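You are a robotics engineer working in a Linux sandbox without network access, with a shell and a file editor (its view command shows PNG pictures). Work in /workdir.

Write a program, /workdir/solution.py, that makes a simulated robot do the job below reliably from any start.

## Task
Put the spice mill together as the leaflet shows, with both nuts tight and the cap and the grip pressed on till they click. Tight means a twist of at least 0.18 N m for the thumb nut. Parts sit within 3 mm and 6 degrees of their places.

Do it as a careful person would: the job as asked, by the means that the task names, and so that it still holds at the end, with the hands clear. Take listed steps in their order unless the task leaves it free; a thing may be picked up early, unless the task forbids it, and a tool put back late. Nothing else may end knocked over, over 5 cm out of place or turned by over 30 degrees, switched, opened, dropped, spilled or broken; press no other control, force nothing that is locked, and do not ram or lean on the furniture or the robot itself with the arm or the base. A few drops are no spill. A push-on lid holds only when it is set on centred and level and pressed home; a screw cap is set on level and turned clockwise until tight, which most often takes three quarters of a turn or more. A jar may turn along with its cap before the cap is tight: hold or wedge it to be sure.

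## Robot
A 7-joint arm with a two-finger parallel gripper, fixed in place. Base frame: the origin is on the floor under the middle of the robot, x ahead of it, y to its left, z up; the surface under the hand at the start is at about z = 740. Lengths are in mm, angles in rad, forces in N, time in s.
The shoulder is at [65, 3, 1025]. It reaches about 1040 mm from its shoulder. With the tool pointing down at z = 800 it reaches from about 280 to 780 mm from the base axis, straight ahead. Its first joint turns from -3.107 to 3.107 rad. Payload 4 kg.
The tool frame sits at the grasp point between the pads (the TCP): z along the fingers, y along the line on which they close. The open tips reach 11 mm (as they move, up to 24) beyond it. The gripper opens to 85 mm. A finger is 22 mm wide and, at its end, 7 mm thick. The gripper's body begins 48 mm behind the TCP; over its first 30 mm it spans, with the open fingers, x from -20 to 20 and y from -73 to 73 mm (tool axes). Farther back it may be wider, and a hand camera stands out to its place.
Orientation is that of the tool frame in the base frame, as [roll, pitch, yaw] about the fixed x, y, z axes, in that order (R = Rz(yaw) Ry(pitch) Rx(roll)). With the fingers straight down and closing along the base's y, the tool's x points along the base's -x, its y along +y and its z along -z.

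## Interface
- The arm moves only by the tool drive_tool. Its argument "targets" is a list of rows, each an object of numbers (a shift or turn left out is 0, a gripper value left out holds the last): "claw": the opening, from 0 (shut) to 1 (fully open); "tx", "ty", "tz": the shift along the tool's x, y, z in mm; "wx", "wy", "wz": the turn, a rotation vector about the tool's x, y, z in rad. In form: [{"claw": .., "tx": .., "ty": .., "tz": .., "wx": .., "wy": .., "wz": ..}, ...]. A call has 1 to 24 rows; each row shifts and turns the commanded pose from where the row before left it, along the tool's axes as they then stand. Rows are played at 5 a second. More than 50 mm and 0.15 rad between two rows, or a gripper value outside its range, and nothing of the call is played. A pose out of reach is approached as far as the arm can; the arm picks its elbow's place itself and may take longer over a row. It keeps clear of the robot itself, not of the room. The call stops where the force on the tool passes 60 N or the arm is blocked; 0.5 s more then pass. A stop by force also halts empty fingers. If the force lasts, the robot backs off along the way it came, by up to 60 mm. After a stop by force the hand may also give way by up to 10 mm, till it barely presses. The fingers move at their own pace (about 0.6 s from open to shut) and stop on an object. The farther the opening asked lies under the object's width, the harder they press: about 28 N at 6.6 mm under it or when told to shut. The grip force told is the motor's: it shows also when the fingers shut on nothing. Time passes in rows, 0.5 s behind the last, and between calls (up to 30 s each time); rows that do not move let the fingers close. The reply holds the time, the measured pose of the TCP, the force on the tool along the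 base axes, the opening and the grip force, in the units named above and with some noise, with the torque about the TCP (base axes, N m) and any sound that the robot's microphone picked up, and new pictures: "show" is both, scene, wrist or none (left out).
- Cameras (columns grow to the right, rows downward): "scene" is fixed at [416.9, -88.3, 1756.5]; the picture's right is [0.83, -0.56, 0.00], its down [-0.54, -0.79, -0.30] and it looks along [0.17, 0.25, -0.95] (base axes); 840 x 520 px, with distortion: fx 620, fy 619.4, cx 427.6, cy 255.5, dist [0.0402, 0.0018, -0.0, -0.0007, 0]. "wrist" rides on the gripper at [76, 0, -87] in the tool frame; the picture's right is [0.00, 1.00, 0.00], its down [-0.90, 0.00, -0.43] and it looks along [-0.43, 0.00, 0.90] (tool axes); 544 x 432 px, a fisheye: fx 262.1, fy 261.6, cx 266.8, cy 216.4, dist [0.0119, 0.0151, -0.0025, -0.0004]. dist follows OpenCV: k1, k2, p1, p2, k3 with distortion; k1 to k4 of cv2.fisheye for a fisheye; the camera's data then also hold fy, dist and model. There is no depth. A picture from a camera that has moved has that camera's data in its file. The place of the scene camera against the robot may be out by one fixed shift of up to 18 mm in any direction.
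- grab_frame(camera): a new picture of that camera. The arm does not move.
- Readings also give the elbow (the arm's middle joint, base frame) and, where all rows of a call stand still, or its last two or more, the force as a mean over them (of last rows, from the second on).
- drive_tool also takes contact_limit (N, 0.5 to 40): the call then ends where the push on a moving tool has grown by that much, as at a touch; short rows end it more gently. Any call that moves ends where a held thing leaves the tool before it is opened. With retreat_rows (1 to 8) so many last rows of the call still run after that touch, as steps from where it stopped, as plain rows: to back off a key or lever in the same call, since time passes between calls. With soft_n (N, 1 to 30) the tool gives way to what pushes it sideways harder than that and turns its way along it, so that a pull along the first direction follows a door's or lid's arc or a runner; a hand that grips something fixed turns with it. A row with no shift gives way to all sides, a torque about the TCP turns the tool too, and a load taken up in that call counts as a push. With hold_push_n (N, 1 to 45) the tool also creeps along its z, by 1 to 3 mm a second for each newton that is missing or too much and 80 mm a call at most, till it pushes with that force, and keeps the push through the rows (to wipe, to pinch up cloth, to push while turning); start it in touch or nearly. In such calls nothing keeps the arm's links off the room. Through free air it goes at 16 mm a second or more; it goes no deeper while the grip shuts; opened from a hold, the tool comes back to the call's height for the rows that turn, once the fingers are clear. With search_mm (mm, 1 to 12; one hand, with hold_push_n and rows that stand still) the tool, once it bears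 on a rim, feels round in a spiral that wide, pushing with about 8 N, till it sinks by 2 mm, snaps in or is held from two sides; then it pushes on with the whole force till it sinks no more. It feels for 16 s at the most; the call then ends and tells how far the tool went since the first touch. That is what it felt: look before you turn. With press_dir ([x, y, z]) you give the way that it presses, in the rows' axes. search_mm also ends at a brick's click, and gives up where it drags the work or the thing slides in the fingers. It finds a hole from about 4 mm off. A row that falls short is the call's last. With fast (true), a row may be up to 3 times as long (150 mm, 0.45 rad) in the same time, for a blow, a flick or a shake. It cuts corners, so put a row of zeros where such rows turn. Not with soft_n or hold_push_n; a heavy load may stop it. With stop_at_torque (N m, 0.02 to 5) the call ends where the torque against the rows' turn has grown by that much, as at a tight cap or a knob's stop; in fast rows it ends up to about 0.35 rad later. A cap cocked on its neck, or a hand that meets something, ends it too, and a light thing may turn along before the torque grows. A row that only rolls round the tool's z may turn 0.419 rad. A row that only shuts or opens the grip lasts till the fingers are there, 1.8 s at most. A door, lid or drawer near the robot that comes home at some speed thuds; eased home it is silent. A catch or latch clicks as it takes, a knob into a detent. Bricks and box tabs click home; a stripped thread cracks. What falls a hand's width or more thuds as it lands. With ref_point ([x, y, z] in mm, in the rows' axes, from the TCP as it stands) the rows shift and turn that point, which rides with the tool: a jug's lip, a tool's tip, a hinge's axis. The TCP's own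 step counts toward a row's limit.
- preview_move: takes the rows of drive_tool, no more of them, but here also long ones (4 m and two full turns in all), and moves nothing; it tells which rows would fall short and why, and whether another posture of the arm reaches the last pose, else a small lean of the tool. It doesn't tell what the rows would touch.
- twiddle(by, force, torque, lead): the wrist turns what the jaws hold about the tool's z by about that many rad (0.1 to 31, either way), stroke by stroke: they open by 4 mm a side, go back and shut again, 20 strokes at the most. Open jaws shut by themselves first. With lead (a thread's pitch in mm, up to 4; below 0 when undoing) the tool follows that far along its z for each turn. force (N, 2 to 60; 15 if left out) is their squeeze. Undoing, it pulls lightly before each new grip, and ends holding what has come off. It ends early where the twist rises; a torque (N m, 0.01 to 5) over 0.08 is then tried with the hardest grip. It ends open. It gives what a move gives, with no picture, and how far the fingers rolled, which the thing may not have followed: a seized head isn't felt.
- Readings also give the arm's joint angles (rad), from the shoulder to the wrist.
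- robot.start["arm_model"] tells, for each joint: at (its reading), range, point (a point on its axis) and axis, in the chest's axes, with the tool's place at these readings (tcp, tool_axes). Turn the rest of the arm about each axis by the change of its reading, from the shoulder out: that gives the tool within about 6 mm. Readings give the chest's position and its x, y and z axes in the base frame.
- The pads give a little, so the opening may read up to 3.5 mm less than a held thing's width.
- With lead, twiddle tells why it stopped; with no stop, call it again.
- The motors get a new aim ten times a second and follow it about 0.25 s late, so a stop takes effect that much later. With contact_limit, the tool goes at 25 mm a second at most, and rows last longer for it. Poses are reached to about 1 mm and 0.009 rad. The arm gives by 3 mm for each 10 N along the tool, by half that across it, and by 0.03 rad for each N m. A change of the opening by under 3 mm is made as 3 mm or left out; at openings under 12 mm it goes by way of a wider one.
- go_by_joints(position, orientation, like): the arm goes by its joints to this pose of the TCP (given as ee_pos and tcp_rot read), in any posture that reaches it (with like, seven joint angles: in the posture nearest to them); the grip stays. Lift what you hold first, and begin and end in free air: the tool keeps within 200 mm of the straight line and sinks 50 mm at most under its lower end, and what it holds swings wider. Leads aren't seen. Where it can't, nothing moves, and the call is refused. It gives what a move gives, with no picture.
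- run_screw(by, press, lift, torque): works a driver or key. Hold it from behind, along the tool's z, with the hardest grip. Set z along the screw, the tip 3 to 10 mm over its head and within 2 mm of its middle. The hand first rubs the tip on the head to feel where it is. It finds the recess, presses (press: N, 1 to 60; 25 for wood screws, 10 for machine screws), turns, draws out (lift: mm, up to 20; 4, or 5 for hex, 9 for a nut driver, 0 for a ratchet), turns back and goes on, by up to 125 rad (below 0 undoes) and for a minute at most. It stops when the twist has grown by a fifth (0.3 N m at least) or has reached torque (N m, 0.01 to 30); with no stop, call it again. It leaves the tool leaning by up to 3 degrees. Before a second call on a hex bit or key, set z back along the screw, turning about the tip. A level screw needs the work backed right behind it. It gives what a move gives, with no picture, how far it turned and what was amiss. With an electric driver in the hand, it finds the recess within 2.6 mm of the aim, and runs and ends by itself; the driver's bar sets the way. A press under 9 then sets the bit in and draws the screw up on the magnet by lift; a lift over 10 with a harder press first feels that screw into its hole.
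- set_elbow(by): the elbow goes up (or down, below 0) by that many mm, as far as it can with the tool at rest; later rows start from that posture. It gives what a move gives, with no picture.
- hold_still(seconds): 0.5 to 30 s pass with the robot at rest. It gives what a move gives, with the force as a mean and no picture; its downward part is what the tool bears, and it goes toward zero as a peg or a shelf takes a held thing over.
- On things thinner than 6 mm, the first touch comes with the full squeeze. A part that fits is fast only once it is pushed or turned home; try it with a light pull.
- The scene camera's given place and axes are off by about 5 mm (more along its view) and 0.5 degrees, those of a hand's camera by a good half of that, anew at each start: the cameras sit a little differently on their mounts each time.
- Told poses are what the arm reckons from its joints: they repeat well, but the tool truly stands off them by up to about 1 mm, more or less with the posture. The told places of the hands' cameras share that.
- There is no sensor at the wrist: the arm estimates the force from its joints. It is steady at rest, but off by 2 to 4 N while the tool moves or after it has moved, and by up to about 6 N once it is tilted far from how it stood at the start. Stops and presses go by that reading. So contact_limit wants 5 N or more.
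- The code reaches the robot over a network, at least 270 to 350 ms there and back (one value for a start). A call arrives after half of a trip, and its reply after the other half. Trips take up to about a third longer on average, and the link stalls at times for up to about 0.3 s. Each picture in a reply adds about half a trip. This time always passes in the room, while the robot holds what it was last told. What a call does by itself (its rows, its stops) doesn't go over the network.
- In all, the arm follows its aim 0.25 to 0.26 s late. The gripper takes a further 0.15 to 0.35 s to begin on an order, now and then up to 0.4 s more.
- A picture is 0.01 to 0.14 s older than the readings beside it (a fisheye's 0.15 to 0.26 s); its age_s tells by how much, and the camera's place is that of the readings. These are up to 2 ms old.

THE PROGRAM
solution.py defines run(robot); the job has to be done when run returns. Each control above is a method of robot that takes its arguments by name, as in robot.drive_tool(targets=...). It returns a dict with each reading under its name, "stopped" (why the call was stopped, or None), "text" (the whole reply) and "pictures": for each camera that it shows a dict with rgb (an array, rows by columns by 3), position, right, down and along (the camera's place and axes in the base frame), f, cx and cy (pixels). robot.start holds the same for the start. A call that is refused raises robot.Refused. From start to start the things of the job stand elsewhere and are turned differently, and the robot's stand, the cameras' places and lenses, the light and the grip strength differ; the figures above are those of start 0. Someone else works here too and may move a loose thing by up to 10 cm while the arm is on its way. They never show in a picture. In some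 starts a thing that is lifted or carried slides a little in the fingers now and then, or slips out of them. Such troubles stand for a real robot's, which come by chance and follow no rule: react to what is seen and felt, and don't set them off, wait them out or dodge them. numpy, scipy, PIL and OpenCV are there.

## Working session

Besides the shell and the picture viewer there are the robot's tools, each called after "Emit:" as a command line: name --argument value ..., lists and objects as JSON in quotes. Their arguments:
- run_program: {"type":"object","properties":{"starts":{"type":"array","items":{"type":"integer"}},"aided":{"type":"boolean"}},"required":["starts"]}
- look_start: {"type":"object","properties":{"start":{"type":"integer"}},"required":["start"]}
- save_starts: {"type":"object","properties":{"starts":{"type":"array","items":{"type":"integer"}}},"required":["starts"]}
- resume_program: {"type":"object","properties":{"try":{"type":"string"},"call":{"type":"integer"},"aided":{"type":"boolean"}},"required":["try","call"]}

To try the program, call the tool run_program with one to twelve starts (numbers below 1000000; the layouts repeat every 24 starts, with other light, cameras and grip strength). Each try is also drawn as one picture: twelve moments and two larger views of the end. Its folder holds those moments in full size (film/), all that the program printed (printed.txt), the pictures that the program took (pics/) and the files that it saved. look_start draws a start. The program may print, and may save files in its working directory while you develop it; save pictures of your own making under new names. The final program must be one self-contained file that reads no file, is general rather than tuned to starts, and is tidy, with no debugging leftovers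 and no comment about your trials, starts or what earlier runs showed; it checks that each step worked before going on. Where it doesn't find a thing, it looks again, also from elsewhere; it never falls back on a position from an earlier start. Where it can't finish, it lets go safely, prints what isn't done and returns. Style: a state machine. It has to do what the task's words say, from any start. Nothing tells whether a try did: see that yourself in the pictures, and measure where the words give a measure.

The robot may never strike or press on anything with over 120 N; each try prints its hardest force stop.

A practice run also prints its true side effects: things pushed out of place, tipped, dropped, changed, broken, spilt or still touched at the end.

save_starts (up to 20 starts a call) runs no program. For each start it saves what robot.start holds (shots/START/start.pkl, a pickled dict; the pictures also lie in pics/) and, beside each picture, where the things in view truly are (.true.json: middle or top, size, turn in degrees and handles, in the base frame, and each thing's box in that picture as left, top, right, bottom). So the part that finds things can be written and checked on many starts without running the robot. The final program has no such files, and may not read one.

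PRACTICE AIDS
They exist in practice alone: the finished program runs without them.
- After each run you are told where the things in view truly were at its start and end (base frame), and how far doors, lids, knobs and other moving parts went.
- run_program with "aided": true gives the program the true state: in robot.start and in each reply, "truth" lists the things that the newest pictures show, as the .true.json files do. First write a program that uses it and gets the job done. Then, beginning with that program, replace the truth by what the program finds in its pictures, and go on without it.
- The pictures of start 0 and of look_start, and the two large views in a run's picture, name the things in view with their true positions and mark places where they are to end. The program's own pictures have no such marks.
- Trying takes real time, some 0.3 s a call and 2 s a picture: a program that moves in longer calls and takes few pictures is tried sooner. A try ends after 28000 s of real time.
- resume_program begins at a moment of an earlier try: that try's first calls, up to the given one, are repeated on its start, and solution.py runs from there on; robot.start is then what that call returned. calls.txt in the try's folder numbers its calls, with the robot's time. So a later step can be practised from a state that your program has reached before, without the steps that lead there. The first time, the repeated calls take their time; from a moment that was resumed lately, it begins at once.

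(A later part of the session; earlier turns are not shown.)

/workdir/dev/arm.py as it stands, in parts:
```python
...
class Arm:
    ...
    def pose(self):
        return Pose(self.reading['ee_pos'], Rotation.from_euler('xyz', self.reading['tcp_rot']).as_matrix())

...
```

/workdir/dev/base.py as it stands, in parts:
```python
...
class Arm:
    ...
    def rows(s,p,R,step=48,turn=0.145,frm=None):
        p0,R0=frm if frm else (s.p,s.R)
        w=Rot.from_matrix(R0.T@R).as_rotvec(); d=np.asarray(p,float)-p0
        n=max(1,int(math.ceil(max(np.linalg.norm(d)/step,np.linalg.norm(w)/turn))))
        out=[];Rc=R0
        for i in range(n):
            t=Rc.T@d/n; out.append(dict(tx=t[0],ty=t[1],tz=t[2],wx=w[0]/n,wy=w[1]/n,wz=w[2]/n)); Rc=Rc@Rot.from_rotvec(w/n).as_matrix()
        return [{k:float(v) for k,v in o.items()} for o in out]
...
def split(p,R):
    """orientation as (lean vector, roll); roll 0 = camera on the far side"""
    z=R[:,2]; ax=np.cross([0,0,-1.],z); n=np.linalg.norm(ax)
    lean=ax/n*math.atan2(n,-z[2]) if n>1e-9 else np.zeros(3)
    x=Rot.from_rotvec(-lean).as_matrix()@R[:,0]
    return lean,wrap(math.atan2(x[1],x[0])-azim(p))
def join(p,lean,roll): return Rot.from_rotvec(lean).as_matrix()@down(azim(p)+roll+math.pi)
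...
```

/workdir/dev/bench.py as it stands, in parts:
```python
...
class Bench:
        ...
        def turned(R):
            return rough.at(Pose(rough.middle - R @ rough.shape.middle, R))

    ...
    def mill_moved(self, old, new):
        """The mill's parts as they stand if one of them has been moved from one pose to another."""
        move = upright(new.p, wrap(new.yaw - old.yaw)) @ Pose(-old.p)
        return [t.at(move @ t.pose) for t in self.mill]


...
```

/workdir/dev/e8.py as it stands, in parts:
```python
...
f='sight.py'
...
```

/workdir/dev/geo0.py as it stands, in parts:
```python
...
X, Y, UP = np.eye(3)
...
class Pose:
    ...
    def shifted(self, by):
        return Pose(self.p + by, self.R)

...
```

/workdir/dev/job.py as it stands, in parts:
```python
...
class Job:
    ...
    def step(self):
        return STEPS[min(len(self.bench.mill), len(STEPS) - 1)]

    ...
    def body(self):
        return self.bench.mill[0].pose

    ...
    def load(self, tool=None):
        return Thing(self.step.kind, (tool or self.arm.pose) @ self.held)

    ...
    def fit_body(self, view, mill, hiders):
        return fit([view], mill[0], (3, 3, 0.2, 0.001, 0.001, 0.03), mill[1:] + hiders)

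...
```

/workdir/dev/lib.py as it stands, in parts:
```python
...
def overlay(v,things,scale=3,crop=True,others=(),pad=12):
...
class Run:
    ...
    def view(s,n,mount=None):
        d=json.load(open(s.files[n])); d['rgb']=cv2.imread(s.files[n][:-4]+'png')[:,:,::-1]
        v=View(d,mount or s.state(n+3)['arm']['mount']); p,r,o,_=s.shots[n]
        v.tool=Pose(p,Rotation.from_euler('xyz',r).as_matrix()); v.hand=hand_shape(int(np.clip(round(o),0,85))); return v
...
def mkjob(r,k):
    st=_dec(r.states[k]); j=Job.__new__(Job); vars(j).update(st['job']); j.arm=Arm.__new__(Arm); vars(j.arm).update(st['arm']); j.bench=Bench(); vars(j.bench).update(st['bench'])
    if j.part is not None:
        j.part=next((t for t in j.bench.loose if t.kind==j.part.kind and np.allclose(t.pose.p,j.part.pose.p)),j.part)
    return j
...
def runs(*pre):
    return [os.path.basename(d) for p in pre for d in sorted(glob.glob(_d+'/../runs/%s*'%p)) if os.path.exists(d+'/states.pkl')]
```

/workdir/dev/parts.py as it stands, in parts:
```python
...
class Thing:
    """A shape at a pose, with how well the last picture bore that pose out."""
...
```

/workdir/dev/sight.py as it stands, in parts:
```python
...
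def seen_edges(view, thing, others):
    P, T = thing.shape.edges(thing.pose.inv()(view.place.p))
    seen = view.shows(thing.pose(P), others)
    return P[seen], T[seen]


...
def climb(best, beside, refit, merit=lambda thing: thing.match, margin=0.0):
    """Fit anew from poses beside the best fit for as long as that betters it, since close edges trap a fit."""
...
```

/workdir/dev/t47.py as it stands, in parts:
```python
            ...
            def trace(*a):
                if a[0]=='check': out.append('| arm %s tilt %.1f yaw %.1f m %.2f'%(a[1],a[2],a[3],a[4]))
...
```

Emit:
run_program --starts '[252,253,254,255,256,257,258,259]'

```text
start 252: the program ran to its end; ended at 1105 s after 261 calls; force stops 0; side effects: none; picture: runs/031_start252/film.png
truly, at the start (base frame, mm): spice mill body middle [670.0, 32.0, 792.0], turned -30.0 degrees; spice catcher middle [668.0, 326.0, 762.0], turned -91.0 degrees; mill deck middle [764.0, 285.0, 756.0], turned -91.0 degrees; grinding ring middle [581.0, 227.0, 755.0], turned -91.0 degrees; grinding spindle middle [666.0, 216.0, 805.0], turned -91.0 degrees; brass hopper middle [744.0, -220.0, 767.0], turned -90.0 degrees; hopper cover middle [654.0, -160.0, 750.0], turned -90.0 degrees; red collar middle [654.0, -240.0, 750.0], turned -90.0 degrees; crank arm middle [600.0, -405.0, 751.0], turned -143.0 degrees; thumb nut middle [583.0, 367.0, 752.0], turned -91.0 degrees; thumb nut middle [582.0, 305.0, 752.0], turned -91.0 degrees; spindle cap middle [654.0, -300.0, 753.0], turned -90.0 degrees; crank grip middle [497.0, -242.0, 753.0], turned 73.0 degrees; blue mill tray middle [652.0, -220.0, 746.0], turned -90.0 degrees
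truly, at the end (base frame, mm): spice mill body middle [562.0, 36.0, 792.0], turned -86.0 degrees; spice catcher middle [549.0, 36.0, 771.0], turned -86.0 degrees; mill deck middle [563.0, 37.0, 821.0], turned -86.0 degrees; grinding ring middle [563.0, 36.0, 822.0], turned -114.0 degrees; brass hopper middle [563.0, 37.0, 854.0], turned -86.0 degrees; hopper cover middle [563.0, 36.0, 881.0], turned -42.0 degrees; red collar middle [563.0, 37.0, 891.0], turned -56.0 degrees; crank arm middle [566.0, -1.0, 905.0], turned -85.0 degrees; thumb nut middle [557.0, 104.0, 843.0], turned -167.0 degrees; thumb nut middle [566.0, -31.0, 843.0], turned -169.0 degrees; spindle cap middle [563.0, 36.0, 915.0], turned -29.0 degrees; crank grip middle [569.0, -40.0, 920.0], turned 149.0 degrees; blue mill tray middle [652.0, -220.0, 746.0], turned -90.0 degrees; teal mill tray middle [672.0, 286.0, 749.0], turned -91.0 degrees
crank grip: the arm has come to a limit
crank grip: it is not where it seemed to be
The mill is put together.

start 253: the program ran to its end; ended at 1132 s after 262 calls; force stops 0; side effects: none; picture: runs/031_start253/film.png
truly, at the start (base frame, mm): spice mill body middle [711.0, 75.0, 792.0], turned 127.0 degrees; spice catcher middle [661.0, 374.0, 762.0], turned -94.0 degrees; mill deck middle [754.0, 327.0, 756.0], turned -94.0 degrees; grinding ring middle [568.0, 281.0, 755.0], turned -94.0 degrees; grinding spindle middle [652.0, 264.0, 805.0], turned -94.0 degrees; brass hopper middle [744.0, -170.0, 767.0], turned -90.0 degrees; hopper cover middle [654.0, -110.0, 750.0], turned -90.0 degrees; red collar middle [654.0, -190.0, 750.0], turned -90.0 degrees; crank arm middle [584.0, -147.0, 756.0], turned 103.0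 degrees; thumb nut middle [578.0, 420.0, 752.0], turned -94.0 degrees; thumb nut middle [574.0, 358.0, 752.0], turned -94.0 degrees; spindle cap middle [654.0, -250.0, 753.0], turned -90.0 degrees; crank grip middle [581.0, -356.0, 753.0], turned -57.0 degrees; blue mill tray middle [652.0, -170.0, 746.0], turned -90.0 degrees
truly, at the end (base frame, mm): spice mill body middle [554.0, 85.0, 792.0], turned -80.0 degrees; spice catcher middle [542.0, 84.0, 771.0], turned -80.0 degrees; mill deck middle [554.0, 86.0, 821.0], turned -80.0 degrees; grinding ring middle [554.0, 86.0, 822.0], turned -115.0 degrees; brass hopper middle [554.0, 86.0, 854.0], turned -80.0 degrees; hopper cover middle [555.0, 87.0, 881.0], turned -41.0 degrees; red collar middle [555.0, 87.0, 891.0], turned -69.0 degrees; crank arm middle [561.0, 50.0, 906.0], turned -80.0 degrees; thumb nut middle [543.0, 152.0, 843.0], turned -179.0 degrees; thumb nut middle [566.0, 18.0, 843.0], turned 178.0 degrees; spindle cap middle [555.0, 86.0, 915.0], turned -22.0 degrees; crank grip middle [568.0, 12.0, 920.0], turned 52.0 degrees; blue mill tray middle [652.0, -170.0, 746.0], turned -90.0 degrees; teal mill tray middle [662.0, 334.0, 749.0], turned -94.0 degrees
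hopper: it is not clearly where it was
first thumb nut: it is not home
The mill is put together.

start 254: the program ran to its end; ended at 1090 s after 258 calls; force stops 0; side effects: none; picture: runs/031_start254/film.png
truly, at the start (base frame, mm): spice mill body middle [706.0, 28.0, 792.0], turned -28.0 degrees; spice catcher middle [664.0, 338.0, 762.0], turned -94.0 degrees; mill deck middle [757.0, 291.0, 756.0], turned -94.0 degrees; grinding ring middle [572.0, 244.0, 755.0], turned -94.0 degrees; grinding spindle middle [656.0, 228.0, 805.0], turned -94.0 degrees; brass hopper middle [752.0, -216.0, 767.0], turned -90.0 degrees; hopper cover middle [662.0, -156.0, 750.0], turned -90.0 degrees; red collar middle [661.0, -236.0, 750.0], turned -90.0 degrees; crank arm middle [570.0, -174.0, 756.0], turned -90.0 degrees; thumb nut middle [581.0, 383.0, 752.0], turned -94.0 degrees; thumb nut middle [577.0, 321.0, 752.0], turned -94.0 degrees; spindle cap middle [661.0, -296.0, 753.0], turned -90.0 degrees; crank grip middle [560.0, -435.0, 753.0], turned 106.0 degrees
truly, at the end (base frame, mm): spice mill body middle [566.0, 42.0, 792.0], turned -85.0 degrees; spice catcher middle [553.0, 42.0, 771.0], turned -85.0 degrees; mill deck middle [565.0, 41.0, 821.0], turned -85.0 degrees; grinding ring middle [566.0, 41.0, 822.0], turned -124.0 degrees; brass hopper middle [566.0, 43.0, 854.0], turned -86.0 degrees; hopper cover middle [566.0, 42.0, 881.0], turned -44.0 degrees; red collar middle [566.0, 43.0, 891.0], turned -62.0 degrees; crank arm middle [571.0, 6.0, 906.0], turned -82.0 degrees; thumb nut middle [560.0, 109.0, 843.0], turned 167.0 degrees; thumb nut middle [571.0, -26.0, 843.0], turned -145.0 degrees; spindle cap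 middle [566.0, 43.0, 915.0], turned -23.0 degrees; crank grip middle [577.0, -33.0, 920.0], turned -4.0 degrees; blue mill tray middle [660.0, -216.0, 746.0], turned -90.0 degrees; teal mill tray middle [666.0, 297.0, 749.0], turned -94.0 degrees
crank arm: it is not home
The mill is put together.

start 255: the program ran to its end; ended at 1067 s after 251 calls; force stops 0; side effects: none; picture: runs/031_start255/film.png
truly, at the start (base frame, mm): spice mill body middle [506.0, 503.0, 792.0], turned -136.0 degrees; spice catcher middle [301.0, 679.0, 762.0], turned -42.0 degrees; mill deck middle [395.0, 724.0, 756.0], turned -42.0 degrees; grinding ring middle [319.0, 548.0, 755.0], turned -42.0 degrees; grinding spindle middle [383.0, 605.0, 805.0], turned -42.0 degrees; brass hopper middle [753.0, 378.0, 767.0], turned -39.0 degrees; hopper cover middle [650.0, 345.0, 750.0], turned -39.0 degrees; red collar middle [712.0, 295.0, 750.0], turned -39.0 degrees; crank arm middle [607.0, 261.0, 756.0], turned -39.0 degrees; thumb nut middle [214.0, 642.0, 752.0], turned -42.0 degrees; thumb nut middle [260.0, 601.0, 752.0], turned -42.0 degrees; spindle cap middle [759.0, 257.0, 753.0], turned -39.0 degrees; crank grip middle [699.0, 155.0, 759.0], turned -160.0 degrees; teal mill tray middle [334.0, 656.0, 749.0], turned -42.0 degrees
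truly, at the end (base frame, mm): spice mill body middle [403.0, 366.0, 792.0], turned -44.0 degrees; spice catcher middle [394.0, 357.0, 771.0], turned -43.0 degrees; mill deck middle [404.0, 366.0, 821.0], turned -44.0 degrees; grinding ring middle [404.0, 367.0, 822.0], turned -71.0 degrees; brass hopper middle [404.0, 366.0, 854.0], turned -44.0 degrees; hopper cover middle [404.0, 366.0, 881.0], turned -38.0 degrees; red collar middle [405.0, 366.0, 891.0], turned -22.0 degrees; crank arm middle [432.0, 340.0, 905.0], turned -44.0 degrees; thumb nut middle [354.0, 413.0, 843.0], turned -149.0 degrees; thumb nut middle [452.0, 319.0, 843.0], turned -106.0 degrees; spindle cap middle [405.0, 366.0, 915.0], turned 2.0 degrees; crank grip middle [460.0, 313.0, 919.0], turned 94.0 degrees; blue mill tray middle [695.0, 306.0, 746.0], turned -39.0 degrees; teal mill tray middle [334.0, 656.0, 749.0], turned -42.0 degrees
hopper cover: it is not clearly where it was
The mill is put together.

start 256: the program ran to its end; ended at 1106 s after 256 calls; force stops 0; side effects: none; picture: runs/031_start256/film.png
truly, at the start (base frame, mm): spice mill body middle [655.0, -89.0, 792.0], turned -90.0 degrees; spice catcher middle [667.0, 222.0, 762.0], turned -94.0 degrees; mill deck middle [761.0, 176.0, 756.0], turned -94.0 degrees; grinding ring middle [575.0, 128.0, 755.0], turned -94.0 degrees; grinding spindle middle [660.0, 113.0, 805.0], turned -94.0 degrees; brass hopper middle [744.0, -320.0, 767.0], turned -90.0 degrees; hopper cover middle [654.0, -260.0, 750.0], turned -90.0 degrees; red collar middle [654.0, -340.0, 750.0], turned -90.0 degrees; crank arm middle [495.0, -322.0, 751.0], turned 76.0 degrees; thumb nut middle [584.0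, 268.0, 752.0], turned -94.0 degrees; thumb nut middle [580.0, 206.0, 752.0], turned -94.0 degrees; spindle cap middle [654.0, -400.0, 753.0], turned -90.0 degrees; crank grip middle [641.0, -486.0, 753.0], turned 78.0 degrees; blue mill tray middle [652.0, -320.0, 746.0], turned -90.0 degrees
truly, at the end (base frame, mm): spice mill body middle [561.0, -66.0, 792.0], turned -97.0 degrees; spice catcher middle [549.0, -64.0, 771.0], turned -97.0 degrees; mill deck middle [562.0, -66.0, 821.0], turned -97.0 degrees; brass hopper middle [560.0, -67.0, 854.0], turned -97.0 degrees; hopper cover middle [560.0, -67.0, 881.0], turned -62.0 degrees; red collar middle [560.0, -67.0, 891.0], turned -81.0 degrees; crank arm middle [556.0, -105.0, 905.0], turned -96.0 degrees; thumb nut middle [552.0, -133.0, 843.0], turned 160.0 degrees; thumb nut middle [569.0, 2.0, 843.0], turned -157.0 degrees; spindle cap middle [560.0, -68.0, 915.0], turned -46.0 degrees; crank grip middle [552.0, -143.0, 919.0], turned -23.0 degrees; teal mill tray middle [669.0, 182.0, 749.0], turned -94.0 degrees; blue mill tray middle [652.0, -320.0, 746.0], turned -90.0 degrees
body: stopped in row 7: the held thing left the tool; the commanded pose is now the measured one
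The mill is put together.

start 257: the program ran to its end; ended at 1051 s after 252 calls; force stops 0; side effects: none; picture: runs/031_start257/film.png
truly, at the start (base frame, mm): spice mill body middle [633.0, 71.0, 792.0], turned -47.0 degrees; spice catcher middle [657.0, 384.0, 762.0], turned -90.0 degrees; mill deck middle [754.0, 345.0, 756.0], turned -90.0 degrees; grinding ring middle [572.0, 283.0, 755.0], turned -90.0 degrees; grinding spindle middle [657.0, 274.0, 805.0], turned -90.0 degrees; brass hopper middle [757.0, -190.0, 767.0], turned -85.0 degrees; hopper cover middle [663.0, -138.0, 750.0], turned -85.0 degrees; red collar middle [669.0, -217.0, 750.0], turned -85.0 degrees; crank arm middle [562.0, -237.0, 756.0], turned -89.0 degrees; thumb nut middle [571.0, 423.0, 752.0], turned -90.0 degrees; thumb nut middle [572.0, 361.0, 752.0], turned -90.0 degrees; spindle cap middle [674.0, -277.0, 753.0], turned -85.0 degrees; crank grip middle [491.0, -243.0, 753.0], turned -89.0 degrees; tea towel middle [442.0, -499.0, 764.0], its own corners [[556.0, -515.0, 741.0], [463.0, -470.0, 741.0], [323.0, -545.0, 741.0], [390.0, -458.0, 741.0]], 19% lying open; blue mill tray middle [666.0, -198.0, 746.0], turned -85.0 degrees
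truly, at the end (base frame, mm): spice mill body middle [563.0, 75.0, 792.0], turned -82.0 degrees; spice catcher middle [551.0, 72.0, 771.0], turned -82.0 degrees; mill deck middle [564.0, 74.0, 821.0], turned -82.0 degrees; brass hopper middle [563.0, 74.0, 854.0], turned -82.0 degrees; hopper cover middle [563.0, 75.0, 881.0], turned -38.0 degrees; red collar middle [563.0, 75.0, 891.0], turned -53.0 degrees; crank arm middle [568.0, 37.0, 905.0], turned -83.0 degrees; thumb nut middle [553.0, 142.0, 843.0], turned 176.0 degrees; thumb nut middle [572.0, 7.0, 843.0], turned -170.0 degrees; spindle cap middle [563.0, 74.0, 915.0], turned -23.0 degrees; crank grip middle [573.0, -1.0, 920.0], turned -10.0 degrees; blue mill tray middle [666.0, -198.0, 746.0], turned -85.0 degrees; teal mill tray middle [662.0, 344.0, 749.0], turned -90.0 degrees
The mill is put together.

start 258: the program ran to its end; ended at 1122 s after 258 calls; force stops 0; side effects: none; picture: runs/031_start258/film.png
truly, at the start (base frame, mm): spice mill body middle [586.0, 75.0, 792.0], turned 107.0 degrees; spice catcher middle [658.0, 362.0, 762.0], turned -89.0 degrees; mill deck middle [755.0, 324.0, 756.0], turned -89.0 degrees; grinding ring middle [574.0, 261.0, 755.0], turned -89.0 degrees; grinding spindle middle [659.0, 252.0, 805.0], turned -89.0 degrees; brass hopper middle [765.0, -216.0, 767.0], turned -94.0 degrees; hopper cover middle [679.0, -150.0, 750.0], turned -94.0 degrees; red collar middle [674.0, -230.0, 750.0], turned -94.0 degrees; crank arm middle [587.0, -200.0, 756.0], turned -94.0 degrees; thumb nut middle [572.0, 401.0, 752.0], turned -89.0 degrees; thumb nut middle [572.0, 339.0, 752.0], turned -89.0 degrees; spindle cap middle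 [670.0, -290.0, 753.0], turned -94.0 degrees; crank grip middle [515.0, -192.0, 753.0], turned -173.0 degrees
truly, at the end (base frame, mm): spice mill body middle [553.0, 53.0, 792.0], turned -84.0 degrees; spice catcher middle [540.0, 52.0, 771.0], turned -84.0 degrees; mill deck middle [553.0, 54.0, 821.0], turned -84.0 degrees; grinding ring middle [552.0, 54.0, 822.0], turned -121.0 degrees; brass hopper middle [554.0, 52.0, 854.0], turned -84.0 degrees; hopper cover middle [554.0, 52.0, 881.0], turned -44.0 degrees; red collar middle [554.0, 52.0, 891.0], turned -61.0 degrees; crank arm middle [560.0, 14.0, 905.0], turned -83.0 degrees; thumb nut middle [546.0, 121.0, 843.0], turned 179.0 degrees; thumb nut middle [560.0, -14.0, 843.0], turned 175.0 degrees; spindle cap middle [555.0, 51.0, 915.0], turned -29.0 degrees; crank grip middle [565.0, -24.0, 919.0], turned 4.0 degrees; blue mill tray middle [673.0, -210.0, 746.0], turned -94.0 degrees; teal mill tray middle [663.0, 322.0, 749.0], turned -89.0 degrees
deck: the fingers did not close on it
The mill is put together.

start 259: the program ran to its end; ended at 1043 s after 253 calls; force stops 0; side effects: none; picture: runs/031_start259/film.png
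truly, at the start (base frame, mm): spice mill body middle [534.0, 506.0, 792.0], turned 149.0 degrees; spice catcher middle [289.0, 695.0, 762.0], turned -41.0 degrees; mill deck middle [383.0, 742.0, 756.0], turned -41.0 degrees; grinding ring middle [309.0, 565.0, 755.0], turned -41.0 degrees; grinding spindle middle [372.0, 623.0, 805.0], turned -41.0 degrees; brass hopper middle [752.0, 371.0, 767.0], turned -45.0 degrees; hopper cover middle [646.0, 349.0, 750.0], turned -45.0 degrees; red collar middle [703.0, 293.0, 750.0], turned -45.0 degrees; crank arm middle [772.0, 82.0, 751.0], turned 41.0 degrees; thumb nut middle [203.0, 657.0, 752.0], turned -41.0 degrees; thumb nut middle [250.0, 616.0, 752.0], turned -41.0 degrees; spindle cap middle [745.0, 250.0, 753.0], turned -45.0 degrees; crank grip middle [705.0, 206.0, 759.0], turned 82.0 degrees
truly, at the end (base frame, mm): spice mill body middle [391.0, 376.0, 792.0], turned -41.0 degrees; spice catcher middle [383.0, 367.0, 771.0], turned -41.0 degrees; mill deck middle [391.0, 377.0, 821.0], turned -41.0 degrees; grinding ring middle [391.0, 378.0, 822.0], turned -69.0 degrees; brass hopper middle [391.0, 376.0, 854.0], turned -42.0 degrees; hopper cover middle [391.0, 377.0, 881.0], turned 5.0 degrees; red collar middle [391.0, 377.0, 891.0], turned -19.0 degrees; crank arm middle [419.0, 351.0, 905.0], turned -42.0 degrees; thumb nut middle [442.0, 331.0, 843.0], turned -137.0 degrees; thumb nut middle [340.0, 421.0, 843.0], turned -108.0 degrees; spindle cap middle [391.0, 376.0, 915.0], turned 4.0 degrees; crank grip middle [448.0, 325.0, 920.0], turned 83.0 degrees; blue mill tray middle [687.0, 306.0, 746.0], turned -45.0 degrees; teal mill tray middle [322.0, 673.0, 749.0], turned -41.0 degrees
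The mill is put together.
```

```bash
cd /workdir/dev; for s in 252 253 254 255 256 257 258 259; do echo "--- $s: $(grep -h 'twiddle' ../runs/031_start$s/trace.txt | grep -v stopped: | grep -o -E 'torque[^;|]*|at about [0-9.]+ N m' | tr '\n' ';' | cut -c1-200) $(grep -h -E 'press |pinched' ../runs/031_start$s/trace.txt | grep -o "Counter.*" | tr '\n' ' ')"; done; for s in 252 253 254 258; do echo "=== $s"; grep -v "== \|leg \|search [a-z]* " ../runs/031_start$s/trace.txt | grep -B4 -A5 SETBACK | sed -E 's/stopped in row [0-9]+: the force on the tool changed.*/TOUCH/; s/  +/ /g' | cut -c1-170; done
```

```text
--- 252:  Counter({'snap': 1}) Counter({'snap': 1}) 
--- 253:  Counter({'snap': 1}) Counter({'snap': 1}) 
--- 254:  Counter({'snap': 1}) Counter({'snap': 1}) 
--- 255:  Counter({'snap': 1}) Counter({'snap': 1}) 
--- 256:  Counter({'snap': 1}) Counter({'snap': 1}) 
--- 257:  Counter({'snap': 1}) Counter({'snap': 1}) 
--- 258:  Counter({'snap': 1}) Counter({'snap': 1}) 
--- 259:  Counter({'snap': 1}) Counter({'snap': 1}) 
=== 252
[212] grasp [ 490.55 -254.16 772.82] ([ 0.63 -0.35 0. ], -1.24) 46 True ([-0.6 -0.3 0. ], -0.53)
[216] closed [ 0.22 -0. 0.02] 27.50 38.70 (6.80, 1.30, 3.00)
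[218] load [-0.39 -0.38 -0.98] [-0. 0. -0.] 0.80
[220] down 0.42 (-0.60, -0.90, 0.80)
[225] SETBACK the arm has come to a limit 
[232] examined 3 [ 392.99 -236.76 767.7 ] [-42.74 18.54 10.34] 11.12 132.89 0.28
[232] novel 1.00 1.00
[232] SETBACK it is not where it seemed to be 
[238] examined 3 [ 388.85 -237.86 756.85] [0.1 0.62 0.01] 81.65 0.00 0.75
[238] novel 1.00 1.00
[238] grasp [ 388.85 -237.86 773.36] ([-0. 0. 0.], -0.04) 46 False ([-0. 0. 0.], 0.14)
[242] closed [ 0.21 -0. 0.04] 27.30 38.60 (2.30, 2.80, 2.10)
[244] load [-0.14 -0.46 -0.1 ] [-0. -0. -0.] 0.78
=== 253
[77] in 0.82 [-0.22 0.86 56.82] (-0.50, -0.60, 1.80) None
[79] mill [554.25 85.84 739.32] [-0.17 -0.69 -0.01] 0.01 0.82
[79] check [-0.33 0.02 56.08] 0.03 179.71 0.71 (0.71, 0.61, 0.49, 0.44, 0.43, 0.41)
[80] close [ 752.25 -181.65 766.62] [ 10.77 -15.02 -0. ] -102.99 0.01 0.15
[80] SETBACK it is not clearly where it was 
[86] examined 3 [ 738.04 -197.94 766.6 ] [ 0.98 -0.76 -0.05] -90.58 0.00 0.67
[86] novel 1.00 0.99
[86] grasp [ 738.04 -197.94 785.95] ([-0. 0. 0.], 0.01) 75.90 False ([0. 0. 0.], -0.26)
[90] closed [-0.86 0. 0.15] 56.10 24.00 (0.80, -1.40, 0.70)
[93] load [-1.98 0.95 -1.71] [-0. -0.12 0.01] 0.32
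--
[121] stopped: twiddle the twist at the wrist rose to the torque asked for
[121] twiddle fingers rolled: 6.301 | strokes: 5 | stopped: the twist at the wrist rose to the torque asked for [-68.69 -2.19 101. ]
[124] mill [553.29 86.23 739.19] [-1.35 -0.25 -0.02] 0.59 0.85
[124] check [-67.99 1.12 98.95] 0.23 29.41 0.53 (0.32, 0.53, 0.50, 0.44)
[124] SETBACK it is not home 
[130] examined 3 [541.83 153.7 842.77] [-0.52 0.38 -2.62] 44.51 2.66 0.55
[130] novel 1.00 0.92
[131] close [572.31 359.11 751.79] [ 0.68 0.46 -0.01] -8.73 0.00 0.81
[131] grasp [572.31 359.11 770.99] ([0. 0. 0.], 0.02) 43.30 False ([0. 0. 0.], 0.14)
[138] closed [0.05 0. 0.21] 25.60 23.60 (-0.50, -0.80, 1.30)
=== 254
[187] in 10.21 [ -1.06 3.52 166.01] (-1.20, -0.50, 0.00) TOUCH
[188] stopped: drive_tool stopped in row 3: it sank and bears again, or is held from two sides; the commanded pose is now the measured one
[190] mill [566.16 39.84 739.63] [ 3.19 0.97 -0.05] -1.45 0.77
[190] check [ -1.45 -2.63 157.93] 7.83 0.11 0.21 (0.17, 0.20, 0.21, 0.19, 0.17, 0.16)
[190] SETBACK it is not home 
[193] square 1.25 0.15
[196] examined 3 [571.34 3.96 903.07] [ 6.7 1.38 -3.41] -82.61 7.20 0.67
[196] novel 1.00 0.96
[198] close [ 661.54 -297.54 753.12] [-1.64 1.66 0.02] 0.02 0.00 0.72
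[198] grasp [ 661.54 -297.54 770.91] ([ 0. -0. 0.], -0.59) 35.90 False ([-0. -0. 0.], 0.00)
=== 258
[37] check [ 0.11 -2.94 14.93] 1.89 -0.13 0.67 (0.67, 0.66, 0.28, 0.26, 0.28, 0.12)
[38] close [753.94 322.95 755.98] [-1.11 0.73 0.32] -88.98 0.02 0.73
[38] grasp [752.85 273.02 765.83] ([ 0. -0.15 0. ], -0.36) 82 False ([ 0.02 -0.15 0. ], 0.10)
[44] closed [-7.57 -0. 15.31] 0.00 22.50 (0.00, -5.90, 16.70)
[44] SETBACK the fingers did not close on it 
[45] lag [ 4.3 -3.7 12.6] [ 0.01 -0.01 -0. ] (0.00, -5.80, 16.90) 704.47
[47] lag [ -4.85 2.91 -15.98] [-0.01 0.01 -0. ] (0.00, 0.30, -1.80) 702.63
[51] examined 3 [731.03 347.35 755.45] [-0.94 -0.07 -0.14] -83.72 0.00 0.82
[51] novel 1.00 1.00
[51] grasp [735.44 297.64 764.69] ([ 0.01 -0.08 0. ], -0.31) 82 False ([ 0.01 -0.08 0. ], 0.10)
```

```bash
cd /workdir/dev; cat > t48.py <<'E'
import re,sys,glob,numpy as np
for d in sorted(glob.glob('../runs/%s*'%sys.argv[1])):
    st='';rows=[]
    for l in open(d+'/trace.txt'):
        m=re.match(r'.*== (\w+) (.*?)( cpu| t=|$)',l)
        if m: st=m[1]+' '+m[2]
        m=re.match(r'\[(\d+)\] mill \[(.*?)\] \[(.*?)\] (\S+) (\S+)',l)
        if m: rows.append((int(m[1]),st,np.array(m[2].split(),float),float(m[5])))
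    P=np.array([r[2] for r in rows]); med=np.median(P,0)
    print(d[-8:],'; '.join('%d %s d=%s m=%.2f'%(n,s[:22],np.round(p-med,1)[:2],m) for n,s,p,m in rows if np.linalg.norm((p-med)[:2])>2 or m<0.62))
E
python t48.py 031; python t48.py 030; grep -n "^\[18[0-9]\]" ../runs/031_start254/trace.txt | cut -c1-150 | grep -v leg
```

```text
start252 
start253 
start254 29 AIM spice catcher d=[-0.6  0.1] m=0.53; 58 AIM grinding ring d=[-0.4  0.3] m=0.60; 179 AIM crank arm d=[-3.8 -1.5] m=0.58
start255 29 AIM spice catcher d=[-0.  -0.1] m=0.61
start256 
start257 
start258 30 AIM spice catcher d=[0.2 0.2] m=0.59
start259 185 AIM crank arm d=[-1.1 -1.8] m=0.64
start244 31 AIM spice catcher d=[-0.3 -0.6] m=0.60
start245 29 AIM spice catcher d=[-1.6  0.1] m=0.56; 147 AIM hopper cover d=[2.  0.5] m=0.80
start246 
start247 30 AIM spice catcher d=[-0.7  0.4] m=0.61
start248 193 AIM crank arm d=[ 0.8 -0.2] m=0.55
start249 29 AIM spice catcher d=[-0.9  0.6] m=0.60; 50 CHECK deck d=[-0.1  0.8] m=0.61; 180 AIM crank arm d=[ 0.2 -0.9] m=0.52
start250 29 AIM spice catcher d=[-0.9 -5.8] m=0.65; 36 CHECK spice catcher d=[-0.8 -5.5] m=0.72; 44 AIM deck d=[-1.1 -5.2] m=0.77; 52 CHECK deck d=[-0.2 -4.7] m=0.59; 59 AIM grinding ring d=[-0.5 -4. ] m=0.48; 67 CHECK grinding ring d=[-0.7 -3.9] m=0.48; 78 AIM grinding ring d=[-0.3 -3.8] m=0.51; 86 CHECK grinding ring d=[-0.1 -3.5] m=0.50; 98 AIM spindle d=[ 0.1 -3.6] m=0.59
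start251 29 AIM spice catcher d=[ 0.1 -0.2] m=0.61
229:[184] in 20.31 [ -0.94  -1.23 176.11] (-2.00, 0.80, 0.70) stopped in row 4: the force on the tool changed by as much as was asked; the commanded p
230:[185] stopped: drive_tool stopped in row 3: it sank and bears again, or is held from two sides; the commanded pose is now the measured one
231:[185] search the tool went since the first touch: [3.6, -0.1, -9.9] | stopped in row 3: it sank and bears again, or is held from two sides; the co
232:[187] in 10.21 [ -1.06   3.52 166.01] (-1.20, -0.50, 0.00) stopped in row 4: the force on the tool changed by as much as was asked; the commanded 
233:[188] stopped: drive_tool stopped in row 3: it sank and bears again, or is held from two sides; the commanded pose is now the measured one
234:[188] search the tool went since the first touch: [0.9, 1.5, -9.8] | stopped in row 3: it sank and bears again, or is held from two sides; the com
```

```bash
cd /workdir/dev; grep -n "^\[17[5-9]\]" ../runs/031_start254/trace.txt | cut -c1-150 | grep -v leg; cat > t49.py <<'E'
from lib import *
import sys,re
# AIM arm: plain fit and climbed fit against the median of the run
for name in runs(*sys.argv[1:]):
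    r=Run(name); ks=list(r.states)
    P=np.array([np.array(m.split(),float) for m in re.findall(r'\] mill \[(.*?)\]',open(r.dir+'/trace.txt').read())]); med=np.median(P[-10:],0)
    for i,k in enumerate(ks[:-1]):
        if k[1]!='AIM': continue
        j=mkjob(r,k)
        if j.step.kind!='arm': continue
        ns=[n for n in r.files if k[0]<=n<=ks[i+1][0]]
        if not ns: continue
        v=r.view(max(ns)); j2=mkjob(r,ks[i+1])
        if j2.held is None: continue
        hid=[Thing(j.step.kind,v.tool@j2.held)]
        b=j.bench; f=j.fit_body(v,b.mill,hid)
        def beside(t): return [t.pose.shifted(t.pose.R@d) for d in [(x,0,0) for x in(-6,-3,3,6)]+[(0,y,0) for y in(-6,-3,3,6)]]+[t.pose.turned(UP*a) for a in(-0.05,0.05)]
        g=climb(f,beside,lambda p:j.fit_body(v,b.mill_moved(j.body,p),hid),margin=0.03)
        n=len(seen_edges(v,f,b.mill[1:]+hid)[0])
        print(name,max(ns),'edges',n,'before',(j.body.p-med)[:2],'plain %.2f'%f.match,(f.pose.p-med)[:2],'climb %.2f'%g.match,(g.pose.p-med)[:2] if g is not f else '',flush=True)
E
python t49.py 031 030 029
```

```text
221:[177] closed [0.48 0.   0.5 ] 22.00 40.90 (-1.70, -0.60, 1.40)
222:[178] == AIM crank arm t=857 cpu=81 mb=506
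223:[179] load [ 0.72  0.24 -0.16] [-0.  0. -0.] 0.68
224:[179] mill [562.97  38.87 739.68] [-4.39 -1.33  0.  ] 1.36 0.58
225:[179] guide [ -0.75  -2.07 168.35] 179.95 0.30
226:[179] == INSERT crank arm t=862 cpu=84 mb=506
031_start252 181 edges 502 before [-0.44  0.06] plain 0.70 [-0.41  0.57] climb 0.70 
031_start253 192 edges 446 before [-0.05 -0.54] plain 0.73 [-0.13  0.31] climb 0.77 [-0.01  0.3 ]
031_start254 179 edges 285 before [-0.21  0.18] plain 0.30 [-2.08  0.04] climb 0.58 [-4.6  -1.16]
031_start255 185 edges 300 before [0.1  0.25] plain 0.70 [0.34 0.  ] climb 0.70 
031_start256 188 edges 508 before [0.02 0.03] plain 0.70 [-0.15  0.46] climb 0.70 
031_start257 184 edges 301 before [-0.09  0.16] plain 0.63 [0.71 0.  ] climb 0.68 [1.14 0.04]
031_start258 191 edges 236 before [ 0.01 -0.02] plain 0.75 [-0.05  0.01] climb 0.75 
031_start259 185 edges 287 before [ 0.17 -0.07] plain 0.59 [0.55 0.42] climb 0.64 [-1.25 -1.67]
030_start244 184 edges 497 before [-0.24 -0.19] plain 0.76 [0.03 0.52] climb 0.76 
030_start245 177 edges 320 before [ 0.2 -0. ] plain 0.82 [-0.05 -0.97] climb 0.82 
030_start246 228 edges 536 before [-0.3   0.02] plain 0.73 [-1.21  1.03] climb 0.73 
030_start247 176 edges 313 before [-0.2   0.05] plain 0.84 [-0.92 -0.61] climb 0.84 
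030_start248 193 edges 268 before [-0.4   0.02] plain 0.55 [ 0.28 -0.47] climb 0.55 
030_start249 180 edges 285 before [-0.05  0.18] plain 0.52 [-0.35 -0.62] climb 0.66 [-2.56  1.42]
030_start250 202 edges 273 before [-0.    0.29] plain 0.69 [ 0.12 -0.28] climb 0.78 [-2.92 -0.29]
030_start251 194 edges 452 before [ 1.17 -1.01] plain 0.69 [ 0.59 -0.04] climb 0.78 [0.18 0.12]
030_start251 214 edges 618 before [0.3  0.11] plain 0.71 [0.33 0.34] climb 0.74 [0.4 0.3]
030_start251 235 edges 529 before [0.33 0.34] plain 0.74 [-0.29  0.14] climb 0.85 [-0.35  0.18]
030_start251 243 edges 492 before [-0.29  0.14] plain 0.76 [0.03 0.04] climb 0.85 [-0.11  0.08]
030_start251 264 edges 536 before [0.03 0.04] plain 0.73 [0.05 0.06] climb 0.82 [-0.09  0.03]
030_start251 271 edges 529 before [0.05 0.06] plain 0.71 [-0.37 -0.08] climb 0.75 [-0.22 -0.1 ]
030_start251 293 edges 532 before [-0.37 -0.08] plain 0.71 [-0.28 -0.  ] climb 0.80 [-0.34 -0.04]
030_start251 301 edges 490 before [-0.28 -0.  ] plain 0.73 [0.07 0.  ] climb 0.73 
030_start251 323 edges 534 before [0.07 0.  ] plain 0.72 [-0.1   0.02] climb 0.82 [-0.18  0.03]
030_start251 331 edges 515 before [-0.1   0.02] plain 0.76 [-0.03 -0.09] climb 0.85 [-0.03 -0.12]
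030_start251 353 edges 532 before [-0.03 -0.09] plain 0.74 [-0.14 -0.29] climb 0.82 [-0.38 -0.26]
030_start251 361 edges 490 before [-0.14 -0.29] plain 0.76 [0.36 0.1 ] climb 0.76 
030_start251 383 edges 446 before [0.36 0.1 ] plain 0.66 [ 0.11 -0.08] climb 0.66 
029_start236 212 edges 196 before [-0.32  0.11] plain 0.89 [-0.33 -0.62] climb 0.92 [-0.33 -0.65]
029_start237 201 edges 334 before [-0.18  0.24] plain 0.69 [ 0.43 -0.8 ] climb 0.69 
029_start238 177 edges 516 before [-0.03  0.09] plain 0.75 [-1.21  0.79] climb 0.79 [-1.48  0.75]
029_start239 232 edges 325 before [-0.12 -0.01] plain 0.76 [-0.21 -0.73] climb 0.83 [-0.27 -0.78]
029_start240 181 edges 174 before [-0.5   0.05] plain 0.64 [-0.71  0.29] climb 0.64 
029_start241 178 edges 373 before [-0.13 -0.22] plain 0.76 [0.33 0.1 ] climb 0.76 
029_start242 201 edges 290 before [-0.24  0.05] plain 0.80 [ 0.16 -0.52] climb 0.84 [-0.12 -0.61]
029_start243 177 edges 269 before [0.18 0.06] plain 0.62 [-0.16 -0.47] climb 0.68 [-3.66 -0.85]
```

```bash
cd /workdir/dev; cat > t50.py <<'E'
from lib import *
import sys
ims=[]
for name,n in (('031_start254',179),('030_start249',180),('029_start243',177)):
    r=Run(name); ks=list(r.states); i=max(i for i,k in enumerate(ks) if k[1]=='AIM' and k[0]<n)
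    j=mkjob(r,ks[i]); j2=mkjob(r,ks[i+1]); v=r.view(n); hid=[Thing(j.step.kind,v.tool@j2.held)]
    ims.append(overlay(v,[j.bench.mill[0]],3,True,j.bench.mill[1:]+hid,40))
    print(name,json.load(open(r.files[n])).get('age_s'))
H=max(i.shape[0] for i in ims)
cv2.imwrite('m1.png',np.hstack([cv2.copyMakeBorder(i,0,H-i.shape[0],0,4,cv2.BORDER_CONSTANT) for i in ims]))
E
python t50.py
```

```text
031_start254 0.219
030_start249 0.171
029_start243 0.228
```

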